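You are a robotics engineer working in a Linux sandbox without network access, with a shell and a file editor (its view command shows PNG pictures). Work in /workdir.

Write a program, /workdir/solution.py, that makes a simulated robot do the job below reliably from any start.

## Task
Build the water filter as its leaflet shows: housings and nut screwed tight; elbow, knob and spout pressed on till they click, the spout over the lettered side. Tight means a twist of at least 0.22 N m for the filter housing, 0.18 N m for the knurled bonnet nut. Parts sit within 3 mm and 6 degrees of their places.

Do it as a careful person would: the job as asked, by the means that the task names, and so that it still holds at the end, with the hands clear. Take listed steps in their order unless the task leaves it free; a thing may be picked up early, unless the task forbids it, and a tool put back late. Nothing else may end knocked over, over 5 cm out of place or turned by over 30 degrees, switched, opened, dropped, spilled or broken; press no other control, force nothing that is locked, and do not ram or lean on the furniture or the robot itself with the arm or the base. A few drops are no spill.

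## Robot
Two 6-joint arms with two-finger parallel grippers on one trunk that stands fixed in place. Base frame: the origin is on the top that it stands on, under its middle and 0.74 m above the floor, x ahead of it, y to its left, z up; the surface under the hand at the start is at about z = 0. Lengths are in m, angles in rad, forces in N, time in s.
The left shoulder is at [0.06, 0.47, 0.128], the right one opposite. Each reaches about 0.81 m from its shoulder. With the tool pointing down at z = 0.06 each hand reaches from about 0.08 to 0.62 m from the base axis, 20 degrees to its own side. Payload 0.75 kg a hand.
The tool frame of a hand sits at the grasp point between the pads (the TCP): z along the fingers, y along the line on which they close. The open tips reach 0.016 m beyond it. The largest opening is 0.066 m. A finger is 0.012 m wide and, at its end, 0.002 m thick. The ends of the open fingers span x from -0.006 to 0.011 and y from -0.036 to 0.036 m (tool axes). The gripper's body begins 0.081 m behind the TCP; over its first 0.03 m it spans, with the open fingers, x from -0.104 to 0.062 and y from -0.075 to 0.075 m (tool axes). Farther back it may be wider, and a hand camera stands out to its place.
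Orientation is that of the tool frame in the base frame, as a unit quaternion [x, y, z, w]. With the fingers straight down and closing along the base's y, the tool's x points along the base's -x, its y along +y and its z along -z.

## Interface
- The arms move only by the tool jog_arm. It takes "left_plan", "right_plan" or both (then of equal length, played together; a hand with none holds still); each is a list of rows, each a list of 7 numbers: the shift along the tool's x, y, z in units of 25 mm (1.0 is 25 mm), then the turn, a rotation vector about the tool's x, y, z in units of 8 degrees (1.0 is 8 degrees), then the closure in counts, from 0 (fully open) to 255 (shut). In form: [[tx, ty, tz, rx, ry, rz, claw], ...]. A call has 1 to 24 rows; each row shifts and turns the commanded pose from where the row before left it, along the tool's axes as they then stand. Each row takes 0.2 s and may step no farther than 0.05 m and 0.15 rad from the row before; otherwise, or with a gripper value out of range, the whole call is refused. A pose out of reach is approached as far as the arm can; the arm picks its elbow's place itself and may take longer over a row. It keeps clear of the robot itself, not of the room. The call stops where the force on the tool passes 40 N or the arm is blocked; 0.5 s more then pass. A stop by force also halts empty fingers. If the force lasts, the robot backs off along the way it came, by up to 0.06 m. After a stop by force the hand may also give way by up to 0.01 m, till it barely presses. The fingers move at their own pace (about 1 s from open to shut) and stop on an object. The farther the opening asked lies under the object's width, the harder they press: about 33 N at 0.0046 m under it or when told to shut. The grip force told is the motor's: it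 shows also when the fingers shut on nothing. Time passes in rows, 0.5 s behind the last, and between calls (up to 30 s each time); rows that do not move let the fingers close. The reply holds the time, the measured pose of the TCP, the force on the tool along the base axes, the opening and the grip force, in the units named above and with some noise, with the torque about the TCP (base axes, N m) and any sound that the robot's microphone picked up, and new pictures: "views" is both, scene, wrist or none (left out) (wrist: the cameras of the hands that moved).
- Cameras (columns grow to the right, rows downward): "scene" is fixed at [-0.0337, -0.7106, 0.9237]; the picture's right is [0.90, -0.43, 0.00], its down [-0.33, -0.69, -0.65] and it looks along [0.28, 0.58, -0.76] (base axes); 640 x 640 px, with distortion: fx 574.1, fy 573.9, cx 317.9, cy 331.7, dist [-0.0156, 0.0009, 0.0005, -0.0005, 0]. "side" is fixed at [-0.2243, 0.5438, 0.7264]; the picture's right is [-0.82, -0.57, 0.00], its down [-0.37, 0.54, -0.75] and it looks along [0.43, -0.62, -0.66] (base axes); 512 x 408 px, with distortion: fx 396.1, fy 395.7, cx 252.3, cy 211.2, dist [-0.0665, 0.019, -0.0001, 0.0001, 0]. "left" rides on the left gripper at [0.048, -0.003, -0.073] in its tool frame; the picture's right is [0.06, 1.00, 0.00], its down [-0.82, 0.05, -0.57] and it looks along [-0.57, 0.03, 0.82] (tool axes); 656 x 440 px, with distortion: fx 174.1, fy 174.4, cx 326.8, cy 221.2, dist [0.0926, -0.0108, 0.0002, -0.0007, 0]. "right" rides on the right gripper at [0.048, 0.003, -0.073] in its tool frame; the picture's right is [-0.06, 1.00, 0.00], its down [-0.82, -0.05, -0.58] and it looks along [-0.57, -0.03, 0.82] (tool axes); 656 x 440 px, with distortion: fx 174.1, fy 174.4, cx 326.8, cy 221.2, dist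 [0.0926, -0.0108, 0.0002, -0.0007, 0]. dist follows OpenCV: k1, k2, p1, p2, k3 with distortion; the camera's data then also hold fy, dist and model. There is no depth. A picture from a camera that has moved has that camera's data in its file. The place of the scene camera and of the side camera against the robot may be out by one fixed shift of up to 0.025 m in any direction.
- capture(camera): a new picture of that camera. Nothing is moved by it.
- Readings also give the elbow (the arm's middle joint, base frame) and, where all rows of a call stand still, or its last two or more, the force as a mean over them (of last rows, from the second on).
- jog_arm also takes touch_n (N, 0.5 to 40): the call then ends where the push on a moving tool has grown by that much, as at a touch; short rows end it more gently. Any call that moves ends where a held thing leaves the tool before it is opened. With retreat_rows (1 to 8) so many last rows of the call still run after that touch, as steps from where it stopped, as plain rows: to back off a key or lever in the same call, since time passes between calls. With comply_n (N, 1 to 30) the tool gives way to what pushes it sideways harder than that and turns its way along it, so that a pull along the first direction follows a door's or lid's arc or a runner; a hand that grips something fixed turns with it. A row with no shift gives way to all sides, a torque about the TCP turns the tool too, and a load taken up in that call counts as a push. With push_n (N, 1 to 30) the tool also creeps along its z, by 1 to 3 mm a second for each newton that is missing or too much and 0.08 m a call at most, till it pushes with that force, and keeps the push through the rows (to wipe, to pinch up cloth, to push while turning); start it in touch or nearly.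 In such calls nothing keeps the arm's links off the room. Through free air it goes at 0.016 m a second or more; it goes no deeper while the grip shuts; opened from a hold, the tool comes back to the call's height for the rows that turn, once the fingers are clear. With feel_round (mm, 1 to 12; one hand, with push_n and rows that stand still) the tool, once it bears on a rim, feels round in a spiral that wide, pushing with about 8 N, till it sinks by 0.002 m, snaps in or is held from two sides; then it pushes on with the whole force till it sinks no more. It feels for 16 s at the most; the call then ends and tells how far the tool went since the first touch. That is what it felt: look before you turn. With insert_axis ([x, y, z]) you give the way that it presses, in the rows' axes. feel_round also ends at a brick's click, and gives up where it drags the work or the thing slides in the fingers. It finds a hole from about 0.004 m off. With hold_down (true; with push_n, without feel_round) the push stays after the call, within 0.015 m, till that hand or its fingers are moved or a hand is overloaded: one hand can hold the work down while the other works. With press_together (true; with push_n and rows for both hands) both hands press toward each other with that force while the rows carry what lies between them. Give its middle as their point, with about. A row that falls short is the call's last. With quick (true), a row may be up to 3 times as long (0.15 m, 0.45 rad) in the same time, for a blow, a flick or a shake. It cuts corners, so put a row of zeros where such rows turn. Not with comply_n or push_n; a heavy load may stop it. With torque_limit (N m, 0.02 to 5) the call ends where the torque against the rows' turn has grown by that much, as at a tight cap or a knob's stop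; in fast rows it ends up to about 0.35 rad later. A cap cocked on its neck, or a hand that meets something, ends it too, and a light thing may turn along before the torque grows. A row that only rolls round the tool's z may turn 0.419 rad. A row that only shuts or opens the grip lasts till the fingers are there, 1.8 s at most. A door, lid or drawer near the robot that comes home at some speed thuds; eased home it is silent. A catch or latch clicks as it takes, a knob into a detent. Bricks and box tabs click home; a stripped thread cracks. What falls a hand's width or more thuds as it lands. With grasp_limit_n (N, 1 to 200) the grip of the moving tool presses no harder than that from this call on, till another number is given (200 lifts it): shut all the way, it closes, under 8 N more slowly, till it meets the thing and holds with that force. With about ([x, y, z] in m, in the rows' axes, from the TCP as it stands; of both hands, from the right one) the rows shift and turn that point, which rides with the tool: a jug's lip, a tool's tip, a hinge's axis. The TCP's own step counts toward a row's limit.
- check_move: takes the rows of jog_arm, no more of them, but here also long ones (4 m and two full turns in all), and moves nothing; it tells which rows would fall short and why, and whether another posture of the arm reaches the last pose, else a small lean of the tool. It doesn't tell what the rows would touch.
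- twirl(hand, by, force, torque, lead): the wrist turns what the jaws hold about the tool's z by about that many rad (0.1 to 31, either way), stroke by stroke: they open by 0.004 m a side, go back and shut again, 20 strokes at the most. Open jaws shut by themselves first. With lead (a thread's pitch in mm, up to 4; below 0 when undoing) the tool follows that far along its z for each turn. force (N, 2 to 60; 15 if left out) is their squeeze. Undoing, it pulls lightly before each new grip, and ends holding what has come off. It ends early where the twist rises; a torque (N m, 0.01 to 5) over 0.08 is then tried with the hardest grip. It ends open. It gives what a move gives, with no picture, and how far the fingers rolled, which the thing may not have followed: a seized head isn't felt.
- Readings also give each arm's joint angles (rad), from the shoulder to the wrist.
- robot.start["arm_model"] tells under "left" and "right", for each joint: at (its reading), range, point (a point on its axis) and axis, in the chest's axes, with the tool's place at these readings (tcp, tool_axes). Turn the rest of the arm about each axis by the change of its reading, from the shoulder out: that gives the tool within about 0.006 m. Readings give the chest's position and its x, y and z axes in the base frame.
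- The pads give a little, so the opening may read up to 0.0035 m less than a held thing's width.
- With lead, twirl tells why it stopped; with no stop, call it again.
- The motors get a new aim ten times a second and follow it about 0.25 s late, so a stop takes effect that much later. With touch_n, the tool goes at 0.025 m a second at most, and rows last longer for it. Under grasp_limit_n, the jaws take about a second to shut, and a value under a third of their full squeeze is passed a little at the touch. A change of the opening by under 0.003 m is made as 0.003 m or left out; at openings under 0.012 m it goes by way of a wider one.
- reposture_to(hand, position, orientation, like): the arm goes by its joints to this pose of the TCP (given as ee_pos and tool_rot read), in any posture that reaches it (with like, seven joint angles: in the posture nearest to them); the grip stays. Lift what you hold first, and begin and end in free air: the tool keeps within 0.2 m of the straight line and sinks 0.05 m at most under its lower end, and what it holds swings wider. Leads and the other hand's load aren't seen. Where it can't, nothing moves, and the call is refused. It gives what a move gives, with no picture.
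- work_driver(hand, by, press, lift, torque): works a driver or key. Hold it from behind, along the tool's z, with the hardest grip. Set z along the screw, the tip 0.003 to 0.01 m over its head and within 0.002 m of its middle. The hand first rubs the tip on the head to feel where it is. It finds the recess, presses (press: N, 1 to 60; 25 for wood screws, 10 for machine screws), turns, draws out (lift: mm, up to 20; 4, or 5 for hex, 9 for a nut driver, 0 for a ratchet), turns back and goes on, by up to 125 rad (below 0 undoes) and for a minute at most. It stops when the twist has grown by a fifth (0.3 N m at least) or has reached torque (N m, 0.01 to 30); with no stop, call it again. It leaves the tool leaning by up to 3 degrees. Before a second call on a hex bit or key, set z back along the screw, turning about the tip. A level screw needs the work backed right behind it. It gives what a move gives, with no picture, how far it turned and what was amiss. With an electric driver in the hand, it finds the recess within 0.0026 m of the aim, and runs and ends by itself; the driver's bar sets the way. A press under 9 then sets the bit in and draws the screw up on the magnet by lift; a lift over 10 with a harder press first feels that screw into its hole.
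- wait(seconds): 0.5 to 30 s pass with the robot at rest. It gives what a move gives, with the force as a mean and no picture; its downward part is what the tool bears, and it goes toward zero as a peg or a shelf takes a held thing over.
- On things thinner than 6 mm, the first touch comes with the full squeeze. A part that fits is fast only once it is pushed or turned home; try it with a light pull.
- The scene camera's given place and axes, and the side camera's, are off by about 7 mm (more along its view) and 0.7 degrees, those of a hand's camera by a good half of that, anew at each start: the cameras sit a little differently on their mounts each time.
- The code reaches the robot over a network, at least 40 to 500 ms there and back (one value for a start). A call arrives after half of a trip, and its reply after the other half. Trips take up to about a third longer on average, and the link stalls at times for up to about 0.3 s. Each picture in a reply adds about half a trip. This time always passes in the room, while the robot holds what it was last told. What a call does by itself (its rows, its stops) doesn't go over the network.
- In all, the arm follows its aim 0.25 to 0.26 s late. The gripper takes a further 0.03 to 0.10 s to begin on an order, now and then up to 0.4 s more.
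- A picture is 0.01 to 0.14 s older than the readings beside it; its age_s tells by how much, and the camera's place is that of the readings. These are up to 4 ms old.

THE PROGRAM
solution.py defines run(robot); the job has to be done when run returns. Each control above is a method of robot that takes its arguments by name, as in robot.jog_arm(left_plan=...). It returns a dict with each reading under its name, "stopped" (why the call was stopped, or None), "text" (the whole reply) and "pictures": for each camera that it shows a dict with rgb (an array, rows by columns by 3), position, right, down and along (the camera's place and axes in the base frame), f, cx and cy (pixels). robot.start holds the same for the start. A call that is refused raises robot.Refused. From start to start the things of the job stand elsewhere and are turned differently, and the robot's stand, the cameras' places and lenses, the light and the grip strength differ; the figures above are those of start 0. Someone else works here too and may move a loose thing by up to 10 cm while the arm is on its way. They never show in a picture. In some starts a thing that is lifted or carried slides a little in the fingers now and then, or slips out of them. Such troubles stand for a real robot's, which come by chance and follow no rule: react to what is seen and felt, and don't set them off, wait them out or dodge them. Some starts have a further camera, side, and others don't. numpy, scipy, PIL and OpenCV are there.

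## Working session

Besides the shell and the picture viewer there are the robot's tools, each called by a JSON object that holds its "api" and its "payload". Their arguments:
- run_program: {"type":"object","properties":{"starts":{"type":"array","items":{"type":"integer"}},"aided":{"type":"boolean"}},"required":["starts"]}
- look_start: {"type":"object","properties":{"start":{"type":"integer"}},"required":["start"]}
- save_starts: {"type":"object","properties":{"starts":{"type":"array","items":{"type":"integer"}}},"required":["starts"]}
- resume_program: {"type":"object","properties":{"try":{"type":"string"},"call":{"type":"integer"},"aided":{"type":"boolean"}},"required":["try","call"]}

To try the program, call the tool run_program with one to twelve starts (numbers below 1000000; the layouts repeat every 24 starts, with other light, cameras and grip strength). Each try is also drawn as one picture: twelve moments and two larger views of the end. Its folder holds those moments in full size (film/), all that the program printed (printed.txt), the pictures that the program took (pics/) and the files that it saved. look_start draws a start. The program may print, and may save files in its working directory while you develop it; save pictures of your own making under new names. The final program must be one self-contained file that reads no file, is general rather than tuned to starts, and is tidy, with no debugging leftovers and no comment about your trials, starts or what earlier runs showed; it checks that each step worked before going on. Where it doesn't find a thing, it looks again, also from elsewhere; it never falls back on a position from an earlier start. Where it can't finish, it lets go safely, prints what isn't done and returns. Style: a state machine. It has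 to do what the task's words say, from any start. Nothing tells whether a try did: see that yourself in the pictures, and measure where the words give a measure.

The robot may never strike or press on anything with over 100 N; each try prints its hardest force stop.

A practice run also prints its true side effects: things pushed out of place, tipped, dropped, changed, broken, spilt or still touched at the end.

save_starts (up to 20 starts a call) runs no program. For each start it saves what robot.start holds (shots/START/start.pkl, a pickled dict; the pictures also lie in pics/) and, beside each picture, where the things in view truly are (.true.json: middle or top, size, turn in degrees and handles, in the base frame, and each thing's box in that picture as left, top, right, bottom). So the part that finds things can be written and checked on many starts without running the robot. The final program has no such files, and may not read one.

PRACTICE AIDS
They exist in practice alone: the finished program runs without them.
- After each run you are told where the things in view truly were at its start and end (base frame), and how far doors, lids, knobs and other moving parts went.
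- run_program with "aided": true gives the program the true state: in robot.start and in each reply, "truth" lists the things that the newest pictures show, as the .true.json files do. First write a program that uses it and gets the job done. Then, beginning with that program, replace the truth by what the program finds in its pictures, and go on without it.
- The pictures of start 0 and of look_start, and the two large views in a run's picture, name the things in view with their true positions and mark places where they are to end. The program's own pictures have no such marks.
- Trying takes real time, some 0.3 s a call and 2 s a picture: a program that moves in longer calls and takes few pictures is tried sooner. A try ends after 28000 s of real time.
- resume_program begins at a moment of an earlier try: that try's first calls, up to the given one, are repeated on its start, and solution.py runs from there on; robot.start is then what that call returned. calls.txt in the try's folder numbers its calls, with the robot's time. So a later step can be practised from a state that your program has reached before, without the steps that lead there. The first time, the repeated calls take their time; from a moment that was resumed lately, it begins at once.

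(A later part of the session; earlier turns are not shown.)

```bash
cd /workdir && cat src/d_arm.py src/f_room.py
```

```text
# -------------------------------------------------------------------- arms

UPPER_ARM, FOREARM, HAND = np.array([0.05955, 0, 0.3]), 0.3, 0.19973
STRETCH = 0.597                                            # the farthest the wrist is sent from the shoulder
LOWEST = np.array([-3.0, -1.75, 0.25, -1.46, -1.8, -3.02])
HIGHEST = np.array([3.0, 1.2, 3.03, 1.46, 2.17, 3.02])
STEERING = np.array([0.25, 0, 0, 1, 1, 0])                 # each joint's share in small sideways steps
LEARNING = np.array([0.3, 0.4, 0.4, 0.2, 0.25, 0.25])      # how much of a joint's miss goes into the next aim
STIFFNESS = np.array([120, 265, 260, 100, 100, 20])        # N m per rad
ERROR_SPREAD = np.array([25, 20, 20, 45, 40, 60, 3, 3, 7, 7, 7, 7, 3, 3, 2, 4, 4, 4]) * 0.001
OPENING = 0.066
FINGERTIP = 0.016
PINCH = np.array([0.002, 0, 0.013])                        # where the pads bear, in the tool's axes
EYE = np.array([0.048, 0, -0.073])                         # the hand's camera


class Trouble(Exception):
    """A step did not go as planned."""


class Blocked(Trouble):
    """The tool met more force than the robot allows."""


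class Arm:
    """One arm: its kinematics, the errors of its readings and its moves."""

    def __init__(self, robot, name):
        self.robot, self.name = robot, name
        self.side = 1 if name == "left" else -1
        self.shoulder = np.array([0.06, 0.47 * self.side, 0.128])
        self.errors = np.zeros(18)    # joint offsets, twist of the camera's mount, twist of the stand
        self.balance = np.ones(3, np.float32)    # gains that undo the camera's colour cast
        self.joints = np.ones(6)
        self.read(robot.start)
        self.aim = raised(self.forward(self.joints), 6.5 * MM)    # the commanded pose, under which the arm hangs
        if norm(to_twist(inverse(self.aim) @ pose(axes=pointing(0)))[3:]) < 3 * DEG:
            self.aim[:3, :3] = pointing(0)
        self.trim = np.zeros(6)       # what the last moves have shown the aim to lack
        self.short = False            # whether the last move fell short of its aim
        self.claw = 0.0
        self.heard = ""

    def read(self, reply):
        axes = Rotation.from_quat(reply[self.name + "_tool_rot"]).as_matrix()
        self.joints = self.backward(pose(reply[self.name + "_ee_pos"], axes))
        self.gap = reply[self.name + "_finger_gap"]
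        self.squeeze = reply[self.name + "_finger_force"]
        self.force = np.array(reply[self.name + "_wrist_force"])
        self.torque = np.array(reply[self.name + "_wrist_torque"])

    def links(self, joints):
        """Elbow, wrist and tool pose for these joint angles, as the readings have them."""
        axes = turn(Z * joints[0]) @ turn(Y * joints[1])
        elbow = self.shoulder + axes @ UPPER_ARM
        axes = axes @ turn(Y * joints[2])
        wrist = elbow + axes[:, 2] * FOREARM
        axes = axes @ turn(Z * joints[3]) @ turn(Y * joints[4]) @ turn(Z * joints[5])
        return elbow, wrist, pose(wrist + axes[:, 2] * HAND, axes)

    def forward(self, joints):
        return self.links(joints)[2]

    def backward(self, tool):
        """The joint angles of a tool pose, as the readings have it."""
        wrist = tool[:3, 3] - tool[:3, 2] * HAND - self.shoulder
        upper, crook = norm(UPPER_ARM), np.arctan2(UPPER_ARM[0], UPPER_ARM[2])
        bend = np.arccos(np.clip((wrist @ wrist - upper ** 2 - FOREARM ** 2) / (2 * upper * FOREARM), -1, 1))
        waist = np.arctan2(wrist[1], wrist[0])
        lift = (np.arctan2(norm(wrist[:2]), wrist[2]) - crook
                - np.arctan2(FOREARM * np.sin(bend), upper + FOREARM * np.cos(bend)))
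        rest = (turn(Z * waist) @ turn(Y * (lift + bend + crook))).T @ tool[:3, :3]
        sign = np.copysign(1, rest[0, 2] + 0.1 * abs(rest[1, 2]) * np.sign(self.joints[4]))    # of the wrist's bend
        return np.array([waist, lift, bend + crook, np.arctan2(sign * rest[1, 2], sign * rest[0, 2]),
                         sign * np.arccos(np.clip(rest[2, 2], -1, 1)),
                         np.arctan2(sign * rest[2, 1], -sign * rest[2, 0])])

    def tool(self, joints=None):
        """Where the tool truly is at these readings."""
        joints = self.joints if joints is None else joints
        return from_twist(self.errors[12:]) @ self.forward(joints + self.errors[:6])

    def overreach(self, tool):
        return norm(tool[:3, 3] - tool[:3, 2] * HAND - self.shoulder) - STRETCH

    def crowding(self, joints):
        """How far the hand reaches into the space that the robot keeps free round its shoulder."""
        points = carry(self.forward(joints), np.outer((0, -0.05, -0.1), Z))
        return ((0.127, 0.136, 0.136) - norm(points - self.shoulder + Z * 0.058)).max()

    def joints_for(self, tool):
        joints = self.backward(inverse(from_twist(self.errors[12:])) @ tool) - self.errors[:6]
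        joints[5] = wrap(joints[5])
        return joints

    def reaches(self, tool):
        joints = self.joints_for(tool)
        return self.overreach(tool) <= 0 and (joints >= LOWEST).all() and (joints <= HIGHEST).all()

    def nearest(self, tool):
        """Joint angles for the pose; where it is out of reach, for one nearer the shoulder."""
        inward = unit((self.shoulder - tool[:3, 3]) * [1, 1, 0])
        for _ in range(30):
            if self.overreach(tool) <= 0:
                break
            tool = pose(inward * (self.overreach(tool) + 0.2 * MM)) @ tool
        return np.clip(self.joints_for(tool), LOWEST, HIGHEST)

    def line(self, start, end, step):
        """Joint angles along the straight way between two tool poses."""
        twist = to_twist(inverse(start) @ end)
        count = int(max(norm(twist[:3]) / step, norm(twist[3:]) / 0.1)) + 1
        return [self.nearest(start @ from_twist(twist * (k + 1) / count)) for k in range(count)]

    def between(self, start, end, pace=1.0):
        """Joint angles from one posture to another, a row's length apart."""
        count = 1
        while True:
            way = list(np.linspace(start, end, count + 1))
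            tools = [self.forward(joints) for joints in way]
            steps = np.array([to_twist(inverse(a) @ b) for a, b in zip(tools, tools[1:])])
            excess = max(norm(steps[:, :3]).max() / 0.03, norm(steps[:, 3:]).max() / 0.115) / pace
            if excess <= 1:
                return way[1:]
            count = max(count + 1, int(count * excess))

    def rows(self, aims):
        """The plan that leads from the commanded pose through these."""
        steps = [to_twist(inverse(a) @ b) / np.repeat([0.025, 8 * DEG], 3) for a, b in zip([self.aim] + aims, aims)]
        return {self.name + "_plan": [step.tolist() + [self.claw] for step in steps]}

    def above(self, tool, height):
        """The pose that much higher; close by the shoulder it also draws back from that, across the grip."""
        outward, across = (tool[:3, 3] - self.shoulder) * [1, 1, 0], np.cross(tool[:3, 1], Z)
        back = across @ unit(outward) * np.clip(0.138 - norm(outward), 0, 0.7 * height)
        return pose(Z * height + across * back) @ tool

    def barred(self, way):
        """Asks the robot which postures of the way its own body rules out; gives their numbers."""
        answer = self.robot.check_move(**self.rows([self.forward(q - self.softness(q)[0]) for q in way]))["text"]
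        if "short" in answer: note("CHECK", answer[:140])  #D
        return [int(row) for row in re.findall(r"\d+", answer.split("(")[0])]

    def leeway(self, tool):
        """How far the hand could go on from the pose toward the arm's foot; 0 if it cannot come down to it."""
        inward = unit(self.shoulder * [1, 1, 0] - carry(tool, Z * -0.06))
        way = list(np.linspace(self.joints, self.nearest(self.above(tool, 0.12)), 8))
        way += [self.nearest(self.above(tool, height)) for height in (0.06, 0.035, 0.015)]
        probes = [self.nearest(pose(inward * shift * MM) @ tool) for shift in range(2, 17, 2)]
        passed = min([row - len(way) - 1 for row in self.barred(way + probes) if row > 8] + [len(probes)])
        return max(passed, 0) * 2 * MM

    def send(self, aims, rest=0, look=False, **options):
        """Plays tool poses as rows; gives the view at their end if it is to look."""
        aims = list(aims) + [aims[-1] if aims else self.aim] * rest
        while aims:
            batch, aims = aims[:24], aims[24:]
            if look and not aims:
                options["views"] = "wrist"
            reply = self.robot.jog_arm(**self.rows(batch), **options)
            self.read(reply)
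            self.heard += reply.get("heard") or ""
            stopped, self.short = reply["stopped"], "out of reach" in reply["text"]
            self.aim = self.forward(self.joints) if stopped or self.short else batch[-1]
            if stopped:
                raise (Blocked if "force" in stopped else Trouble)(stopped)
            if self.short and (aims or norm(to_twist(inverse(self.aim) @ batch[-1])) > 0.08):
                raise Trouble("the arm does not get there")
        return View(reply["pictures"][self.name], self) if look else None

    def levers(self, joints, point):
        """How a point of the tool moves with each joint."""
        places = np.array([carry(self.tool(joints + step), point) for step in np.eye(7, 6) * 1e-5])
        return (places[:6] - places[6]).T / 1e-5

    def softness(self, joints):
        """How far each joint sags under the arm's weight, and how far friction holds it back."""
        elbow, wrist, tool = self.links(joints)
        outward = turn(Z * joints[0])[:, 0]
        elbow, wrist, hand = (np.array([elbow, wrist, (wrist + tool[:3, 3]) / 2]) - self.shoulder) @ outward
        load = 0.3 * elbow + 0.2 * wrist + 0.5 * hand
        return (np.array([0, 47 * load, 22 * (hand - elbow), 0, 60 * (hand - wrist), 0]) * 0.001,
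                np.array([2, 2 + 32 * abs(load), 7.2, 2, 3.8, 2.5]) * 0.001)

    def follow(self, way, push=0, in_the_open=False, **options):
        """Goes through joint angles, aiming ahead by sag, friction and a downward push in N."""
        aims, at = [], self.joints
        for joints in way:
            moving = np.sign(joints - at) * (abs(joints - at) > 0.0003)
            sag, friction = self.softness(joints)
            windup = self.levers(joints, Z * FINGERTIP)[2] * push / STIFFNESS if push else 0
            aims.append(joints - sag + moving * friction - windup + self.trim)
            at = joints
        aims = [q for a, b in zip([self.backward(self.aim)] + aims, aims) for q in self.between(a, b, 1.25)]
        view = self.send([self.forward(joints) for joints in aims], **options)
        miss = at - self.joints
        if in_the_open and abs(self.trim + miss).max() > 0.025:    # the robot's own aim has drifted from the one kept here
            self.aim, self.trim = self.forward(aims[-1] - self.trim - miss), np.zeros(6)
        elif not push and not self.short:
            self.trim = np.clip(self.trim + LEARNING * np.clip(miss, -0.015, 0.015), -0.025, 0.025)
        return view

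    def move(self, tool, step=8 * MM, **options):
        return self.follow(self.line(self.tool(), tool, step), **options)

    def nudge(self, point, aside, depths, start=None, spin=0.0, **options):
        """Takes a point of the tool through these depths, steering it by the wrist, whose joints stick least."""
        tool = self.forward(self.joints if start is None else start)
        tool = about(carry(tool, point), turn(Z * spin)) @ tool
        way = [self.backward(raised(tool, -depth)) for depth in depths]
        steering = STEERING * (np.linalg.pinv(self.levers(way[-1], point)[:2] * STEERING) @ aside)
        return self.follow([joints + steering for joints in way], **options)

    def set_opening(self, gap):
        """The opening that the fingers take during the next move."""
        self.claw = float(np.clip(255 * (1 - gap / OPENING), 0, 255))

    def rise(self):
        """Goes up above all that stands on the table, slanting away from the shoulder if it has to."""
        start, self.trim = self.tool(), np.zeros(6)
        outward = unit((start[:3, 3] - self.shoulder) * [1, 1, 0])
        ways = [[self.nearest(self.above(pose(outward * slant * min(up, 0.04)) @ start, up))
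                 for up in np.arange(0.01, max(0.21 - start[2, 3], 0.02), 0.015)] for slant in (0, 0.3, 1)]
        self.follow(next((way for way in ways if not self.barred(way)), ways[0]))

    def look(self):
        return self.send([], rest=1, look=True)
# ------------------------------------------------------------------- room

HAND_BOXES = ((-25, 25, 75, -105, -81), (-104, -50, 22, -140, -92), (-50, 30, 28, -190, -105),
              (25, 62, 17, -110, -66))    # rail, far camera, motor, near camera: x, half y and z in MM
ROOMY = 0.025
TALLEST = 0.14
LOOKOUTS = np.array([    # x, y toward the arm's own side, the hand's turn and its lean
    (0.19, 0.06, 0, 0), (0.30, 0.17, 0, -18), (0.27, 0.22, 0, 12), (0.14, 0.25, 0, 10), (0.24, 0.34, 90, 10),
    (0.18, 0.15, 90, -25), (0.20, 0.22, 170, 0), (0.28, 0.04, 180, -25), (0.19, 0.05, 135, 15)])


def hand_points(gap):
    """Points all over the hand, in the tool's axes."""
    points = []
    for side in (-1, 1):
        corners = finger_corners(gap, side)
        for level in np.vstack([np.linspace(corners[:4], corners[4:8], 8), corners[None, 8:]]):
            points += [level, (level + level[[1, 3, 0, 2]]) / 2]
    for x0, x1, y, z0, z1 in HAND_BOXES:
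        lines = [np.linspace(a, b, int((b - a) / 18) + 2) for a, b in ((x0, x1), (-y, y), (z0, z1))]
        points.append(np.stack(np.meshgrid(*lines), -1).reshape(-1, 3) * MM)
    return np.vstack(points)


def fits_hand(shape, hold, gap):
    """Whether the hand, at this pose in the shape's axes, keeps off it."""
    points = carry(inverse(hold), shape.hull) / MM
    body = min(outside(np.maximum((x0, -y, z0) - points, points - (x1, y, z1))).min() for x0, x1, y, z0, z1 in HAND_BOXES)
    return body > 5 and (shape.round or shape.distance(carry(hold, hand_points(gap))).min() > 3 * MM)


def arm_points(arm, joints, on_tool):
    """The points that ride on the tool, then eight along the middle of the forearm."""
    elbow, wrist, _ = arm.links(joints)
    return np.vstack([carry(arm.tool(joints), on_tool), np.linspace(elbow, wrist, 8)])


class Room:
    """What is known to stand on the table, and ways for the arms that keep clear of it."""

    def __init__(self, arms, things):
        self.arms, self.things = arms, things
        self.tours = 0

    def around(self, *left_out):
        return [thing for thing in self.things if thing.place is not None and thing not in left_out]

    def clearance(self, arm, way, gap, left_out=(), load=None, floor=0, alone=False):
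        """For each posture of the way, how far hand, load and forearm stay from everything."""
        on_tool = hand_points(gap)
        spare = 8 * MM * ramp(on_tool[:, 2], -0.03, FINGERTIP)    # fingertips are meant to come close
        if load is not None:
            on_tool, spare = np.vstack([on_tool, load]), np.r_[spare, np.zeros(len(load))]
        points = np.vstack([arm_points(arm, joints, on_tool) for joints in way])
        free = np.minimum(points[:, 2] - floor, 0.1)
        for thing in self.around(*left_out):
            near = norm(points - thing.middle()) < thing.shape.radius + 0.07
            if near.any():
                free[near] = np.minimum(free[near], thing.distance(points[near]))
        for other in self.arms:
            if other is not arm and not alone:
                free = np.minimum(free, norm(points - carry(other.tool(), Z * -0.1)) - 0.14)
        return (free.reshape(len(way), -1) + np.r_[spare, [-0.04] * 8]).min(1)

    def effort(self, arm, tool, rise, gap, part, caution=3):
        """How awkward it is for the arm to come down to the tool pose at a part."""
        way = [arm.above(tool, height) for height in (0, rise / 2, rise)]
        if abs(tool[2, 1]) > 0.6 or tool[2, 2] > -0.2 or not all(arm.reaches(each) for each in way):
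            return np.inf
        joints = [arm.joints_for(each) for each in way]
        free = self.clearance(arm, joints, gap, [part], alone=True) / MM
        seen = unhidden(PINCH + np.outer((0, 0.01), X), tool, carry(tool, EYE), [
            thing for thing in self.around(part) if thing.middle()[2] > tool[2, 3]])
        roll = max(abs(each[3]) for each in joints)
        return (np.mean(np.maximum(20 - free, 0)) / 4 + max(7 - free.min(), 0) * caution + 10 * abs(tool[2, 1])
                + 4 * ramp(arm.overreach(tool), -0.06, 0) + 0.1 * abs(joints[0][5]) + 3 * sum(~seen)
                + 0.5 * roll + 12 * ramp(roll, 1.15, 1.45) ** 2
                + 45 * ramp(arm.crowding(joints[0]), -0.012, 0.008) ** 2)

    def free_spots(self, part, *near):
        """A few places on the table with room around them, not far from the given points."""
        spots = np.mgrid[0.12:0.39:0.02, -0.34:0.35:0.02, 0:1].reshape(3, -1).T
        space = np.min([thing.distance(spots + Z * 0.01) for thing in self.around(part)], axis=0)
        merit = np.minimum(space, 0.11) - 0.08 * sum(norm(spots - point) for point in near)
        for _ in range(5):
            best = np.where(space > 0.045, merit, merit - 1).argmax()
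            merit[norm(spots - spots[best]) < 0.07] -= 0.5
            yield spots[best]

    def routes(self, arm, goal):
        """Ways to a posture by their corners: the straight one, higher ones, then roundabout ones."""
        start, end = arm.tool(), arm.tool(goal)
        yield [goal]
        for lift, aside in product((0, -0.4), (0, 0.25, -0.25)):
            for extra in (0, 0.03, 0.06, 0.1, 0.15):
                level = max(start[2, 3], end[2, 3]) + extra
                up = arm.line(start, raised(start, level - start[2, 3]), 0.03)
                down = arm.line(end, raised(end, level - end[2, 3]), 0.03)[::-1]
                over = [up[-1] * (1 - u) + down[0] * u + [aside, lift, 0, 0, 0, 0] for u in (0.25, 0.75)]
                yield up + over + down + [goal]

    def travel(self, arm, tool, left_out=(), load=None, floor=0, **options):
        """Takes the arm to a tool pose by the first way that is clear."""
        gap = arm.gap if load is not None else max(arm.gap, OPENING * (1 - arm.claw / 255))
        goal = arm.nearest(tool)
        ends = self.clearance(arm, [arm.joints, goal], gap, left_out, load, floor) - 2 * MM
        best_margin, best = -np.inf, None
        for corners in self.routes(arm, goal):
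            way = [q for a, b in zip([arm.joints] + corners, corners) if norm(b - a) > 1e-3 for q in arm.between(a, b)]
            way = way or [goal]
            gone = np.cumsum(norm(np.diff([arm.joints] + way, axis=0))) * 0.04
            wanted = np.minimum(ROOMY, np.minimum(ends[0] + gone, ends[1] + gone[-1] - gone))
            free = self.clearance(arm, way, gap, left_out, load, floor)
            margin = (free - wanted).min() + min(free.min() - min(ends.min(), 10 * MM), 0) * 10
            if margin < max(best_margin + MM, -0.045):
                continue
            if arm.barred(way[::len(way) // 24 + 1]):
                margin = min(margin, 0) - 0.05
            if margin > best_margin:
                best_margin, best = margin, way
            if margin >= -3 * MM:
                break
        if best is None:
            raise Trouble("there is no clear way")
        note("travel", len(best), "margin", round(best_margin / MM), "ends", np.round(ends / MM))  #D
        return arm.follow(best, in_the_open=True, **options)

    def park(self, arm, floor=0):
        spot = pose([0.27, 0.42 * arm.side, 0.22], pointing(-90 * DEG * arm.side))
        if norm((arm.tool() - spot)[:3, 3]) > 0.04:
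            self.travel(arm, spot, floor=floor)

    def make_way(self, arm, floor=0):
        self.park(self.arms[arm is self.arms[0]], floor)

    def tour(self):
        """Views of the whole table, from other angles each time."""
        views, change = [], np.sin(self.tours * np.array([0.7, 2, 1.3, 4])) * (0.02, 0.03, 40, 5)
        self.tours += 1
        for arm in self.arms:
            self.make_way(arm, TALLEST)
            arm.set_opening(OPENING)
            for x, y, yaw, lean in LOOKOUTS + change:
                tool = pose([x, y * arm.side - 0.02, 0.2], pointing(-yaw * DEG * arm.side, lean * DEG))
                if arm.leeway(tool) > 5 * MM:
                    views.append(self.travel(arm, tool, floor=TALLEST, rest=3, look=True))
        return views

    def circle(self, point, distance, floor=0):
        """Views of a point from three sides, the second one from straight above."""
        arm, views = min(self.arms, key=lambda arm: abs(norm(point - arm.shoulder) - 0.33)), []
        self.make_way(arm, floor)
        arm.set_opening(OPENING)
        outward = np.arctan2(*(point - arm.shoulder)[1::-1])
        for side, lean in ((-110, -20), (0, 15), (110, -20)):
            for lift, aside in product((0, 0.02, 0.04, 0.07, 0.1, 0.14), (0, -25, 25, -50, 50)):
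                tool = pose(point + Z * lift, pointing(outward + (side + aside) * DEG, lean * DEG)) @ pose(-Z * distance)
                free = self.clearance(arm, [arm.nearest(tool)], OPENING, floor=floor)[0]
                if free > ROOMY and arm.leeway(tool) > 5 * MM:
                    views.append(self.travel(arm, tool, floor=floor, rest=2, look=True))
                    break
        return views
```

```bash
cd /workdir && cat src/g_search.py; cat dev/nt.sh dev/sum.sh; ls -la runs/048_start118 runs/048_start119 runs/048_start121
```

```text
# ------------------------------------------------------------------ search

TABLE = np.mgrid[-100:520:4, -620:500:4, 0:1].T[0] * MM
CONVINCING = {    # the likeness that proves a thing from the lookouts, in the order in which they are sought
    "gasket": 0.3, "rack": 0.3, "housing": 0.3, "carbon cartridge": 0.3, "sediment cartridge": 0.3, "knob": 0.4,
    "check valve": 0.2, "valve core": 0.25, "stopper": 0.35, "elbow": 0.26, "spout": 0.38, "bonnet nut": 0.4,
    "collar": 0.25}


def ground(points, others):
    """The points, set down on the table or on the plate of the base or rack."""
    points = points * [1, 1, 0]
    for thing in others:
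        if thing.kind in ("base", "rack"):
            plate = thing.shape.solids[0]
            over = (abs(carry(inverse(thing.place), points))[..., :2] < plate.half[:2]).all(-1)
            points[over, 2] = plate.place[2, 3] + plate.half[2]
    return points


def nearness(view, points):
    return np.minimum(0.3 / norm(points - view.camera()[:3, 3]), 1.2) ** 4


def visibility(view, point, others):
    """How well the view shows the surroundings of a point."""
    camera, points = view.camera(), point + np.vstack([grid(0.01, 0.01), grid(0.03, 0.03) + Z * 0.03])
    free = sample(view.free, view.pixels(carry(inverse(camera), points[None])))[0]
    return free.any() and np.mean(free * unhidden(points, pose(), camera[:3, 3], others)) ** 2 * nearness(view, point)


def best_views(views, point, others):
    ranks = {view: visibility(view, point, others) for view in views}
    return [view for view in sorted(views, key=ranks.get, reverse=True)[:4] if ranks[view] > 0.03]


def unexplained(view, others):
    """The pixels that show none of the known things, or only the flat top of one."""
    mask = view.free.copy()
    for thing in others:
        for solid in thing.shape.solids:
            points = carry(inverse(view.camera()) @ thing.place @ solid.place, solid.hull)
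            points = points[points[:, 2] > 0.01]
            if len(points):
                cv2.polylines(mask, [view.polygon(points)], True, 0, 7)
                if thing.kind == "leaflet" or not isinstance(solid, Slab):
                    cv2.fillConvexPoly(mask, view.polygon(points), 0)
    return mask


def wary(views, shape, others):
    """The views with the others' edges muted, if the shape has no colour and so is easily seen in them."""
    return views if shape.colours else [view.heeding(unexplained(view, others)) for view in views]


def spots(views, shape, heights, others):
    """Places over which the views agree on something unknown of the shape's colour, the likeliest first."""
    floor = ground(TABLE, others)
    total, weight = np.log(0.02) * 0.2, 0.2
    for view in views:
        mask = unexplained(view, others)
        cue = cv2.GaussianBlur(ramp(cv2.magnitude(*cv2.split(view.edge_map(1.0))[:2]), 0.3, 0.9) * mask, (0, 0), 3)
        if shape.colours - {"steel"}:
            cue = (cue + 0.25) * np.max([view.colour_map(colour) for colour in shape.colours], axis=0)
        for height in heights:
            pixels = view.pixels(carry(inverse(view.camera()), floor + Z * height).astype(np.float32))
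            clear = sample(mask, pixels) * nearness(view, floor) / len(heights)
            total += clear * np.log(sample(cv2.GaussianBlur(cue, (0, 0), 2), pixels) + 0.02)
            weight += clear
    size = np.ptp(shape.hull, axis=0)[:2].min()
    odds = cv2.GaussianBlur(np.exp(total / weight), (0, 0), size / 0.016)
    while odds.max() > 0.035:
        spot = floor.reshape(-1, 3)[odds.argmax()]
        odds[norm((floor - spot)[..., :2]) < size / 2 + 0.012] = 0
        yield spot


def find_leaflet(views, others):
    """The leaflet stands at the far side of the table and faces the robot."""
    shape, found = SHAPES["leaflet"], []
    for y in (-0.4, -0.2, 0, 0.2, 0.4):
        near = best_views(views, np.array([0.4, y, 0.02]), others)
        guesses = [pose([0.4, y, 0]) @ spun(angle * DEG) for angle in range(-15, 16, 3)]
        if near:
            _, place = slide(near, shape, guesses, grid(0.11, 8 * MM), others, 2.0)[0]
            place, _ = fit(near, shape, place, (10, 10, 0.1, 0.1, 0.1, 3), others, reaches=(8, 6, 4, 3, 2))
            found.append((likeness(views, shape, place, others=others)[0], place))
    return ranked(found)[0]


def clashes(shape, place, others):
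    """Whether the shape would pass through the table, the leaflet or another thing, other than as it does in a seat."""
    points = carry(place, shape.hull[shape.hull[:, 2] > shape.peg][::3])
    if any(other.kind == "leaflet" and other.hides(points, place[:3, 3] + Z).mean() > 0.1 for other in others):
        return True
    depth = -min([points[:, 2].min()] + [other.distance(points).min() for other in others])
    return depth > 4 * MM and (shape.peg > 0 or tilt(place) > 45 * DEG)


def polish(views, shape, place, others):
    """Spins, tips and shifts the shape by ever smaller steps, to where it matches best."""

    def best(places, step):
        shifts = np.vstack([grid(2 * step, step) + Z * step * level for level in range(-3, 4)])
        found = slide(views, shape, places, shifts, others, 2.0)
        return next((place for _, place in found if not clashes(shape, place, others)), found[0][1])

    for span in (30, 15, 7.5):
        step = (0.6 + span * shape.radius * 1.5) * MM
        place = best([place @ spun(angle * DEG) for angle in np.linspace(-0.2, 0.2, 25) * span ** 2], step)
        place = best([about(carry(place, Z * height), turn(vector * DEG)) @ place for vector in grid(span, span / 3)
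                      for height in (shape.peg, shape.middle[2]) if norm(vector) < 1.1 * span], step)
    return fit(views, shape, place, (4, 4, 4, 6, 6, 6), others, pose(carry(place, shape.middle)))[0]


def examine(views, shape, spot, rests, others):
    """The best match of the shape near the spot, in one of the given rests, as (likeness, place)."""
    views, found = best_views(views, spot + Z * 0.01, others), []
    for rest in rests * bool(views):
        hull = carry(rest, shape.hull)
        if spot[2] + hull[:, 2].min() < -MM:
            continue
        span = norm(hull[hull[:, 2] < 0.035, :2]).max()
        count = 1 if shape.round and abs(rest[2, 2]) > 0.99 else int(np.clip(span / (2 * MM), 24, 60))
        places = [pose(spot) @ spun(2 * np.pi * k / count) @ rest for k in range(count)]
        found += slide(views, shape, places, grid(span + 8 * MM, max(2 * MM, span / 16)), others, 2.0)[:2]
    fits = [fit(views, shape, place, (5, 5, 1, 0.1, 0.1, 8), others, reaches=(5, 3, 2, 2))[0]
            for _, place in ranked(found)[:3]]
    fits = [place for place in fits if not any(other.distance(carry(place, shape.middle[None])) < 0 for other in others)]
    return (slide(views, shape, fits, np.zeros((1, 3)), others) + [(0, None)])[0]


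def stands(shape):
    """The places in which a thing stands: a peg in a hole of the rack, a gasket on its rest or off it."""
    return [pose(Z * height) for height in ((0.012, 0) if shape is SHAPES["gasket"] else (-shape.peg,))]


def leads(views, shape, rests, others):
    """Where the shape may be, in one of the given rests, as (likeness, place), best first."""
    levels, found = min((carry(rest, shape.hull)[:, 2] for rest in rests), key=np.ptp), [(0, None)]
    heights = np.linspace(max(levels.min(), 0), min(levels.max(), 0.1), 5)[1::2]
    for count, spot in enumerate(spots(views, shape, heights, others)):
        found = ranked(found + [examine(views, shape, spot, rests, others)])
        if found[0][0] > 0.6 - 0.04 * count:
            break
    return found


def guesses(views, shape, others, doubt):
    """The few likeliest places of a thing that may stand or lie; doubt tells what speaks against a place."""
    views = wary(views, shape, others)
    found, places = leads(views, shape, stands(shape), others) + leads(views, shape, shape.falls(), others), []
    for _, place in ranked((score - doubt(place), place) for score, place in found if score > 0.12):
        if all(norm(carry(place - other, shape.middle)) > max(0.015, shape.radius / 3) for other in places):
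            note("  lead", round(_, 2), np.round(carry(place, shape.middle) / MM), round(tilt(place) / DEG))  #D
            places.append(place)
    return places[:3]


def survey(room, views):
    """Places all things that stand as they should."""
    unknown = {kind: [thing for thing in room.things if thing.kind == kind] for kind in ("leaflet", *CONVINCING)}
    score, place = find_leaflet(views, room.around())
    unknown["leaflet"][0].place = place if score > 0.2 else None
    for kind, enough in CONVINCING.items():
        for thing in unknown[kind]:
            score, place = leads(views, thing.shape, stands(thing.shape)[:1], room.around())[0]
            thing.place = place if score > enough else None
            note("found", kind, round(score, 2), place is not None and np.round(place[:3, 3] / MM))  #D
    first, second = unknown["gasket"]
    if first.place is not None and second.place is not None:    # their rests lie in line
        along = spun(np.arctan2(*(first.place - second.place)[1::-1, 3]))
        first.place, second.place = (pose(thing.place[:3, 3]) @ along for thing in (first, second))
    pair = unknown["carbon cartridge"] + unknown["sediment cartridge"]
    places, others = [thing.place for thing in pair], room.around(*pair)
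    pair[0].place, pair[1].place = max(places, places[::-1], key=lambda order: sum(
        likeness(best_views(views, place[:3, 3], others), thing.shape, place, others=others)[0]
        for thing, place in zip(pair, order) if place is not None))


def identify(views, thing, others):
    """How the thing truly stands, leans or lies near its supposed place, as (likeness, place)."""
    shape, (foot, middle) = thing.shape, ground(np.array([thing.place[:3, 3], thing.middle()]), others)
    views = wary(views, shape, [other for other in others if other.kind == "leaflet"])
    found = ranked([examine(views, shape, foot, stands(shape), others)]
                   + [examine(views, shape, middle, [rest], others) for rest in shape.falls()])
    if found[0][0] > 0.55:
        return found[0]
    propped = examine(views, shape, middle * [1, 1, 0] + Z * 0.012, shape.falls(), [])
    note("  rests", [(round(s, 2), p is not None and round(tilt(p) / DEG)) for s, p in [propped] + found[:3]])  #D
    for place in [thing.place] + [place for score, place in found[:2] + [propped] if score > 0.12]:
        place = polish(views, shape, place, others)
        found.append((0.87 * likeness(views, shape, place, others=others)[0], place))
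        note("  polished", round(found[-1][0], 2), round(tilt(place) / DEG))  #D
    return ranked([(score, place) for score, place in found if score > 0 and not clashes(shape, place, others)] + [(0, None)])[0]
#!/bin/bash
# nt.sh RUN START FROM TO [regex] [width]
awk -F'[][]' -v a=$3 -v b=$4 '$2>=a && $2<=b' /workdir/runs/$(printf %03d $1)_start$2/notes.txt | grep -E "${5:-.}" | sed -E 's/\[ +/[/g; s/ +/ /g' | cut -c1-${6:-100}
#!/bin/bash
# sum.sh RUN [regex]: per start, the notable notes
for d in /workdir/runs/$(printf %03d $1)_start*; do s=${d##*start}; echo "--- $s: pecks $(grep -c '  peck' $d/notes.txt) $(grep ' == ' $d/notes.txt | tail -1 | cut -c1-80)"
awk -v rx="${2:-TROUBLE|SLID|== (align|rock|set_down)|Traceback}" '/ == /{k=$4" "$5} /\] hold/{h=$0} $0~rx{ if($0~/SLID/) print h, k, "SLID"; else print $0 }' $d/notes.txt | sed -E 's/\[ +/[/g; s/ +/ /g; s/gap 0[.0-9]+//' | cut -c1-100 | head -${3:-14}; done
runs/048_start118:
total 79900
drwxr-xr-x   4 agent agent     4096 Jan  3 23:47 .
drwxr-xr-x 104 agent agent     4096 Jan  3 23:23 ..
-rw-r--r--   1 agent agent    13904 Jan  1  1970 calls.txt
drwxr-xr-x   2 agent agent     4096 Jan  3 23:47 film
-rw-r--r--   1 agent agent  1351003 Jan  1  1970 film.png
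-rw-r--r--   1 agent agent  1192746 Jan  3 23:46 log.pkl
-rw-r--r--   1 agent agent    14011 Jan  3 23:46 notes.txt
drwxr-xr-x   2 agent agent    16384 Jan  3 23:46 pics
-rw-r--r--   1 agent agent 78948381 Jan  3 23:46 pngs.pkl
-rw-r--r--   1 agent agent      623 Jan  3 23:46 printed.txt
-rw-r--r--   1 agent agent   130829 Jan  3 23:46 snaps.pkl
-rw-r--r--   1 agent agent   118578 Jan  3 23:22 solution.py

runs/048_start119:
total 22620
drwxr-xr-x   4 agent agent     4096 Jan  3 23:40 .
drwxr-xr-x 104 agent agent     4096 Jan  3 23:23 ..
-rw-r--r--   1 agent agent    12669 Jan  1  1970 calls.txt
drwxr-xr-x   2 agent agent     4096 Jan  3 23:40 film
-rw-r--r--   1 agent agent  1321752 Jan  1  1970 film.png
-rw-r--r--   1 agent agent   959109 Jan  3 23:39 log.pkl
-rw-r--r--   1 agent agent    63820 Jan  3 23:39 notes.txt
drwxr-xr-x   2 agent agent     4096 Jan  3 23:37 pics
-rw-r--r--   1 agent agent 20485899 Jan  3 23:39 pngs.pkl
-rw-r--r--   1 agent agent      656 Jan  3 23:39 printed.txt
-rw-r--r--   1 agent agent   155919 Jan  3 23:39 snaps.pkl
-rw-r--r--   1 agent agent   118578 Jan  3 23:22 solution.py

runs/048_start121:
total 112856
drwxr-xr-x   4 agent agent      4096 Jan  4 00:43 .
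drwxr-xr-x 104 agent agent      4096 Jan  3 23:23 ..
-rw-r--r--   1 agent agent     31166 Jan  1  1970 calls.txt
drwxr-xr-x   2 agent agent      4096 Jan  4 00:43 film
-rw-r--r--   1 agent agent   1331188 Jan  1  1970 film.png
-rw-r--r--   1 agent agent   2919341 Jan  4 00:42 log.pkl
-rw-r--r--   1 agent agent    124293 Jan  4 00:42 notes.txt
drwxr-xr-x   2 agent agent     20480 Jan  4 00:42 pics
-rw-r--r--   1 agent agent 109407478 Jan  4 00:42 pngs.pkl
-rw-r--r--   1 agent agent       629 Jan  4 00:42 printed.txt
-rw-r--r--   1 agent agent   1579519 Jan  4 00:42 snaps.pkl
-rw-r--r--   1 agent agent    118578 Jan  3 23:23 solution.py
```

```bash
cd /workdir && dev/nt.sh 48 118 0 260 | grep -v -E "CHECK|SAID|travel" | head -90
```

```text
[0] == look_around t 0.0 real 0 cpu 1 MB 106
[58] rough [0.164 -0.036 0. 0. 0. -1.309] 2
[58] chi [1.8 1.1 3. 1. 1.3 1.8 1. 1.4 1.8 0.7]
[58] chi [1.7 1.3 3.8 1.2 1.2 1.8 1. 1.7 1.9 0.6 0.8 1.1 1.1 0.6 59.7 1. 2.3 3. ]
[58] chi [1.6 1.3 3.9 1.4 1.6 2.5 1.1 1.7 1.8 0.6 0.8 1.2 1.1 0.6 0.9 2.3 2.9 29.7]
[58] errors [-12.6 0.6 -1.1 14.1 -16.3 -14.7 2.7 -1.7 -1.5 1.3 -0.9 -5.9 -0.1 -1.2 -0.2 -1.4 -1.2 -0
[58] found gasket 0.81 [-19. 291. 11.]
[58] found gasket 0.48 [-12. 200. 12.]
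[58] found rack 0.69 [203. -348. -0.]
[58] found housing 0.69 [362. 162. 0.]
[58] found housing 0.55 [278. 271. 1.]
[58] found carbon cartridge 0.64 [166. 259. -0.]
[58] found sediment cartridge 0.56 [57. 173. -0.]
[58] found knob 0.68 [277. -356. 1.]
[58] found check valve 0.29 [-13. 92. 0.]
[58] found valve core 0.46 [128. -346. -0.]
[58] found stopper 0.5 [204. -333. 13.]
[58] found stopper 0.49 [203. -382. 13.]
[58] found elbow 0.4 [205. -273. 11.]
[58] found spout 0.64 [202. -438. 7.]
[58] found bonnet nut 0.71 [292. -265. -0.]
[58] found collar 0.54 [35. -190. -0.]
[58] == choose t 72.7 real 375 cpu 65 MB 295
[58] == choose_grip check valve t 72.7 real 375 cpu 65 MB 295
[62] PLAN check valve left 4.7 leeway 16.0 tips 5.3 lean 20 yaws 90 3 rest False
[62] == approach check valve t None real 412 cpu 66 MB 295
[66] part moved [0.3 0.7 0. 0. 0.1 -0. ] [0.577]
[68] creep [0.1 0. -8.4]
[69] creep [0.1 -1.2 -2.6]
[70] creep [-0.1 -0.6 -0.3]
[71] part moved [-0.1 -0. 0. 0.1 0.1 0. ] [0.489]
[71] creep [-0.3 -0.8 -0.2]
[71] == grasp check valve t 122.6 real 435 cpu 68 MB 295
[72] gap 0.0105
[72] pinch [2.9 1.4 12.2] gap 0.0105
[73] == bring check valve t 126.7 real 440 cpu 68 MB 295
[76] TROUBLE stopped in row 5 (left hand): the held thing left the tool; the commanded pose is now t
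[76] == recover check valve t 131.2 real 448 cpu 71 MB 295
[83] == choose check valve t 137.6 real 454 cpu 71 MB 295
[83] == search check valve t 137.6 real 454 cpu 71 MB 295
[93] lead 0.45 [-17. 81. 5.] 180
[93] STUDY check valve -inf False
[102] base moved [0. 0.2 0. -2.7 -0.9 0.6] [0.48]
[102] INSPECT check valve 0.12 [0.5 -0.3 0.4 0.2 -0.1 0.1] at seat 0.12
[158] base moved [-0.1 -0.4 -0.1 0.9 0.8 0.3] [0.501]
[158] lead 0.42 [-18. 80. 5.] 121
[160] STUDY check valve -inf False
[160] TROUBLE it is nowhere to be seen
[160] == recover check valve t 248.1 real 618 cpu 81 MB 297
[166] == choose check valve t 252.7 real 623 cpu 81 MB 297
[166] == search check valve t 252.7 real 623 cpu 81 MB 297
[172] base moved [0.2 0.3 0.1 -0.8 -0.1 -0.7] [0.481]
[172] INSPECT check valve 0.12 [0.3 -0.1 0.9 0.2 -0.3 0.1] at seat 0.12
[228] base moved [-0. -0.2 -0.1 -2.3 0.5 -0.7] [0.56]
[228] lead 0.39 [-18. 80. 6.] 121
[230] STUDY check valve -inf False
[230] TROUBLE it is nowhere to be seen
[230] == recover check valve t 342.4 real 743 cpu 88 MB 308
[236] == choose check valve t 346.9 real 748 cpu 88 MB 308
[236] == search check valve t 346.9 real 748 cpu 88 MB 308
```

View /workdir/runs/048_start118/film.png

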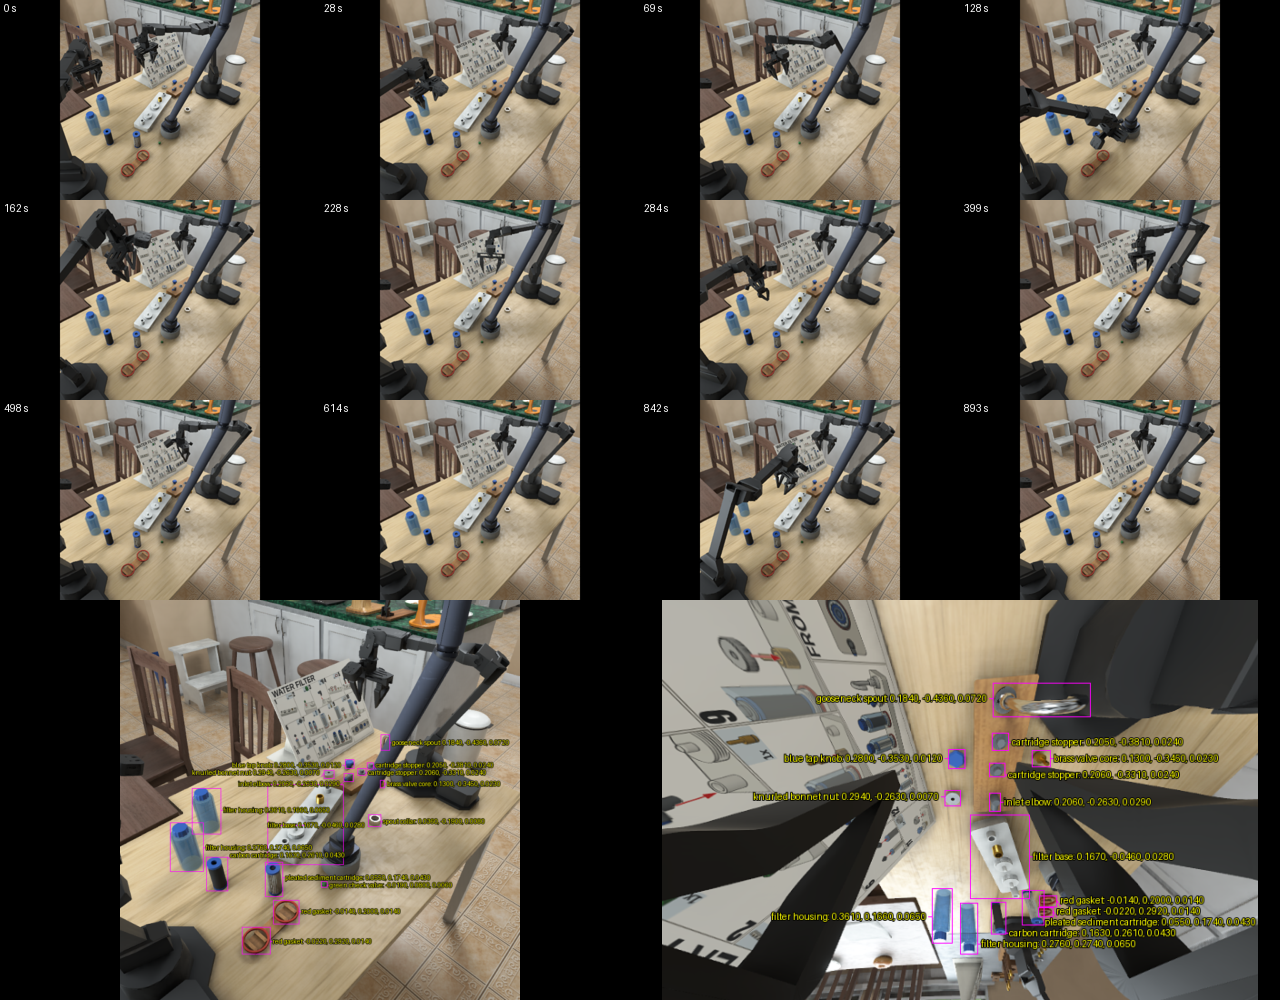

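```bash
cd /workdir && dev/nt.sh 48 119 55 600 | grep -v -E "CHECK|SAID|found|chi" | head -120
```

```text
[57] travel 10 margin 12 ends [46. 41.]
[58] rough [0.212 -0.048 0. -0. -0. -1.963] 2
[58] errors [3.2 -0.5 6.3 -7.5 9.4 60.7 1.5 4.4 -2. 1.4 -2. -3. 0.2 -0.4 1. -0.5 -0.2 -0.1] [10.4 7.
[58] == choose t 65.4 real 389 cpu 70 MB 295
[58] == choose_grip check valve t 65.4 real 389 cpu 70 MB 295
[59] travel 17 margin 35 ends [33. 58.]
[62] PLAN check valve left 5.3 leeway 16.0 tips 5.3 lean 30 yaws 75 -19 rest False
[62] == approach check valve t None real 457 cpu 82 MB 295
[64] travel 35 margin -5 ends [58. 18.]
[66] part moved [2.1 3.8 -0. -0. -0. 0. ] [0.005]
[66] TROUBLE it is not where it was
[66] == recover check valve t 109.8 real 471 cpu 84 MB 295
[72] == choose check valve t 115.3 real 477 cpu 84 MB 295
[72] == search check valve t 115.3 real 477 cpu 84 MB 295
[75] travel 37 margin 0 ends [18. 25.]
[77] lead 0.55 [82. 103. 6.] 180
[79] travel 7 margin 2 ends [25. 33.]
[80] rests [(np.float64(0.46), 121), (np.float64(0.5), 121), (np.float64(0.44), 180), (np.float64(0.
[80] polished 0.46 139
[80] polished 0.46 139
[80] polished 0.46 139
[80] polished 0.44 139
[80] STUDY check valve 0.5 (array([80., 103., 6.]), 121)
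[80] == choose check valve t 127.8 real 498 cpu 89 MB 295
[80] == choose_grip check valve t 127.8 real 498 cpu 89 MB 295
[82] PLAN check valve left 21.9 leeway 16.0 tips 0.5 lean -128 yaws 179 -90 rest (array([120., 26., 
[82] == approach check valve t None real 530 cpu 103 MB 295
[83] travel 4 margin -1 ends [34. 10.]
[84] part moved [0.4 0.5 -0.5 3.2 0.6 1.9] [0.447]
[86] creep [0.8 -1.4 -7.8]
[87] creep [0.2 -1.1 -2.3]
[88] creep [0.3 -0.9 -0.7]
[89] part moved [0. 0.3 -0. 30.4 0.1 17.8] [0.464]
[89] creep [0.3 -0.9 -0.7]
[89] == grasp check valve t 152.0 real 538 cpu 103 MB 295
[90] gap 0.0106
[90] pinch [2.2 2. 11.8] gap 0.0106
[91] == set_down check valve t 155.7 real 544 cpu 103 MB 295
[97] travel 23 margin -2 ends [16. 23.]
[98] hold [0.1 -0.1 -0. -0. -0.2 -0. ] [0.35 0.34] gap 0.0106
[99] sink [90.9 -114.5 10.9] 0.1 [0.6 -0.6 4.6] [0.3 -0.07 0. ]
[100] sink [89.7 -115.1 8.1] 0.1 [0.9 -2.6 4.7] [0.29 -0.1 -0.02]
[101] sink [89.6 -116. 4.5] 0.1 [0.8 -1.6 5.2] [0.29 -0.1 0.01]
[102] sink [88.9 -116.5 1.5] 0.1 [1.1 -2.2 5.7] [0.32 -0.11 -0.01]
[103] sink [89.4 -116.5 1.3] 0.1 [-1.2 5.6 10.5] [0.32 -0.08 -0.01]
[105] == choose check valve t 169.2 real 566 cpu 104 MB 295
[105] == search check valve t 169.2 real 566 cpu 104 MB 295
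[131] travel 32 margin -74 ends [-110. 37.]
[133] TROUBLE the arm does not get there
[133] == recover check valve t 178.8 real 586 cpu 106 MB 295
[141] == choose check valve t 182.7 real 591 cpu 106 MB 295
[141] == search check valve t 182.7 real 591 cpu 106 MB 295
[148] travel 8 margin 26 ends [56. 49.]
[183] travel 10 margin -50 ends [58. 58.]
[184] TROUBLE the arm does not get there
[184] == recover check valve t 191.8 real 610 cpu 107 MB 295
[190] == choose check valve t 195.4 real 615 cpu 107 MB 295
[190] == search check valve t 195.4 real 615 cpu 107 MB 295
[197] travel 13 margin 26 ends [58. 49.]
[232] travel 13 margin -50 ends [48. 58.]
[233] TROUBLE the arm does not get there
[233] == recover check valve t 205.8 real 636 cpu 108 MB 295
[239] == choose check valve t 209.3 real 640 cpu 108 MB 295
[239] == search check valve t 209.3 real 640 cpu 108 MB 295
[279] travel 2 margin -50 ends [58. 58.]
[280] TROUBLE the arm does not get there
[280] == recover check valve t 213.5 real 651 cpu 109 MB 295
[286] == choose check valve t 217.1 real 655 cpu 109 MB 295
[286] == search check valve t 217.1 real 655 cpu 109 MB 295
[287] travel 2 margin 35 ends [58. 58.]
[299] travel 20 margin 27 ends [58. 50.]
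[302] travel 6 margin 24 ends [50. 49.]
[305] travel 5 margin 20 ends [49. 49.]
[308] travel 5 margin 26 ends [49. 49.]
[311] travel 14 margin 25 ends [49. 49.]
[314] travel 8 margin 14 ends [48. 49.]
[317] travel 14 margin 15 ends [46. 50.]
[320] travel 7 margin 26 ends [52. 49.]
[323] travel 10 margin 10 ends [46. 49.]
[324] base moved [-0.1 -0. 0.2 2.1 -1. -0.9] [0.504]
[324] lead 0.35 [117. 30. 5.] 121
[325] travel 15 margin 35 ends [58. 58.]
[328] travel 20 margin 13 ends [58. 36.]
[339] rests [(np.float64(0.43), 121), (np.float64(0.49), 121), (np.float64(0.39), 180), (np.float64(
[339] polished 0.5 146
[339] polished 0.49 143
[339] polished 0.5 145
[339] polished 0.5 142
[339] STUDY check valve 0.5 (array([115., 34., 6.]), 145)
[339] == choose check valve t None real 723 cpu 119 MB 295
[339] == choose_grip check valve t None real 723 cpu 119 MB 295
[370] travel 20 margin -50 ends [32. 58.]
[371] TROUBLE the arm does not get there
[371] == recover check valve t 288.6 real 773 cpu 134 MB 295
[377] == choose check valve t 292.3 real 777 cpu 134 MB 295
[377] == search check valve t 292.3 real 777 cpu 134 MB 295
[383] travel 13 margin 14 ends [58. 37.]
[396] lead 0.42 [114. 34. 6.] 121
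[398] travel 8 margin 11 ends [58. 34.]
[409] rests [(np.float64(0.4), 121), (np.float64(0.5), 121), (np.float64(0.42), 180), (np.float64(0.
[409] polished 0.48 144
[409] polished 0.5 144
[409] polished 0.5 145
[409] polished 0.49 144
[409] STUDY check valve 0.5 (array([115., 34., 6.]), 145)
[409] == choose check valve t None real 807 cpu 141 MB 295
[409] == choose_grip check valve t None real 807 cpu 141 MB 295
[411] PLAN check valve left 27.9 leeway 16.0 tips 0.5 lean -142 yaws 159 -90 rest (array([380., -54.
[411] == approach check valve t None real 867 cpu 156 MB 295
[413] travel 15 margin 2 ends [34. 7.]
[414] part moved [0.4 -0.2 -0.4 -6. 4. -9.2] [0.484]
[416] creep [-1.5 0.7 -9.6]
[417] creep [1. 1.1 -4.3]
[418] creep [1.2 0.3 -0.8]
[419] part moved [0.3 0.3 -0.1 -3.5 2.3 -5.3] [0.426]
[419] creep [1.4 -0.2 -0.8]
[419] == grasp check valve t 331.9 real 877 cpu 157 MB 295
[420] gap 0.0134
[420] TROUBLE the fingers did not close on it
[420] == recover check valve t 333.9 real 880 cpu 157 MB 295
```

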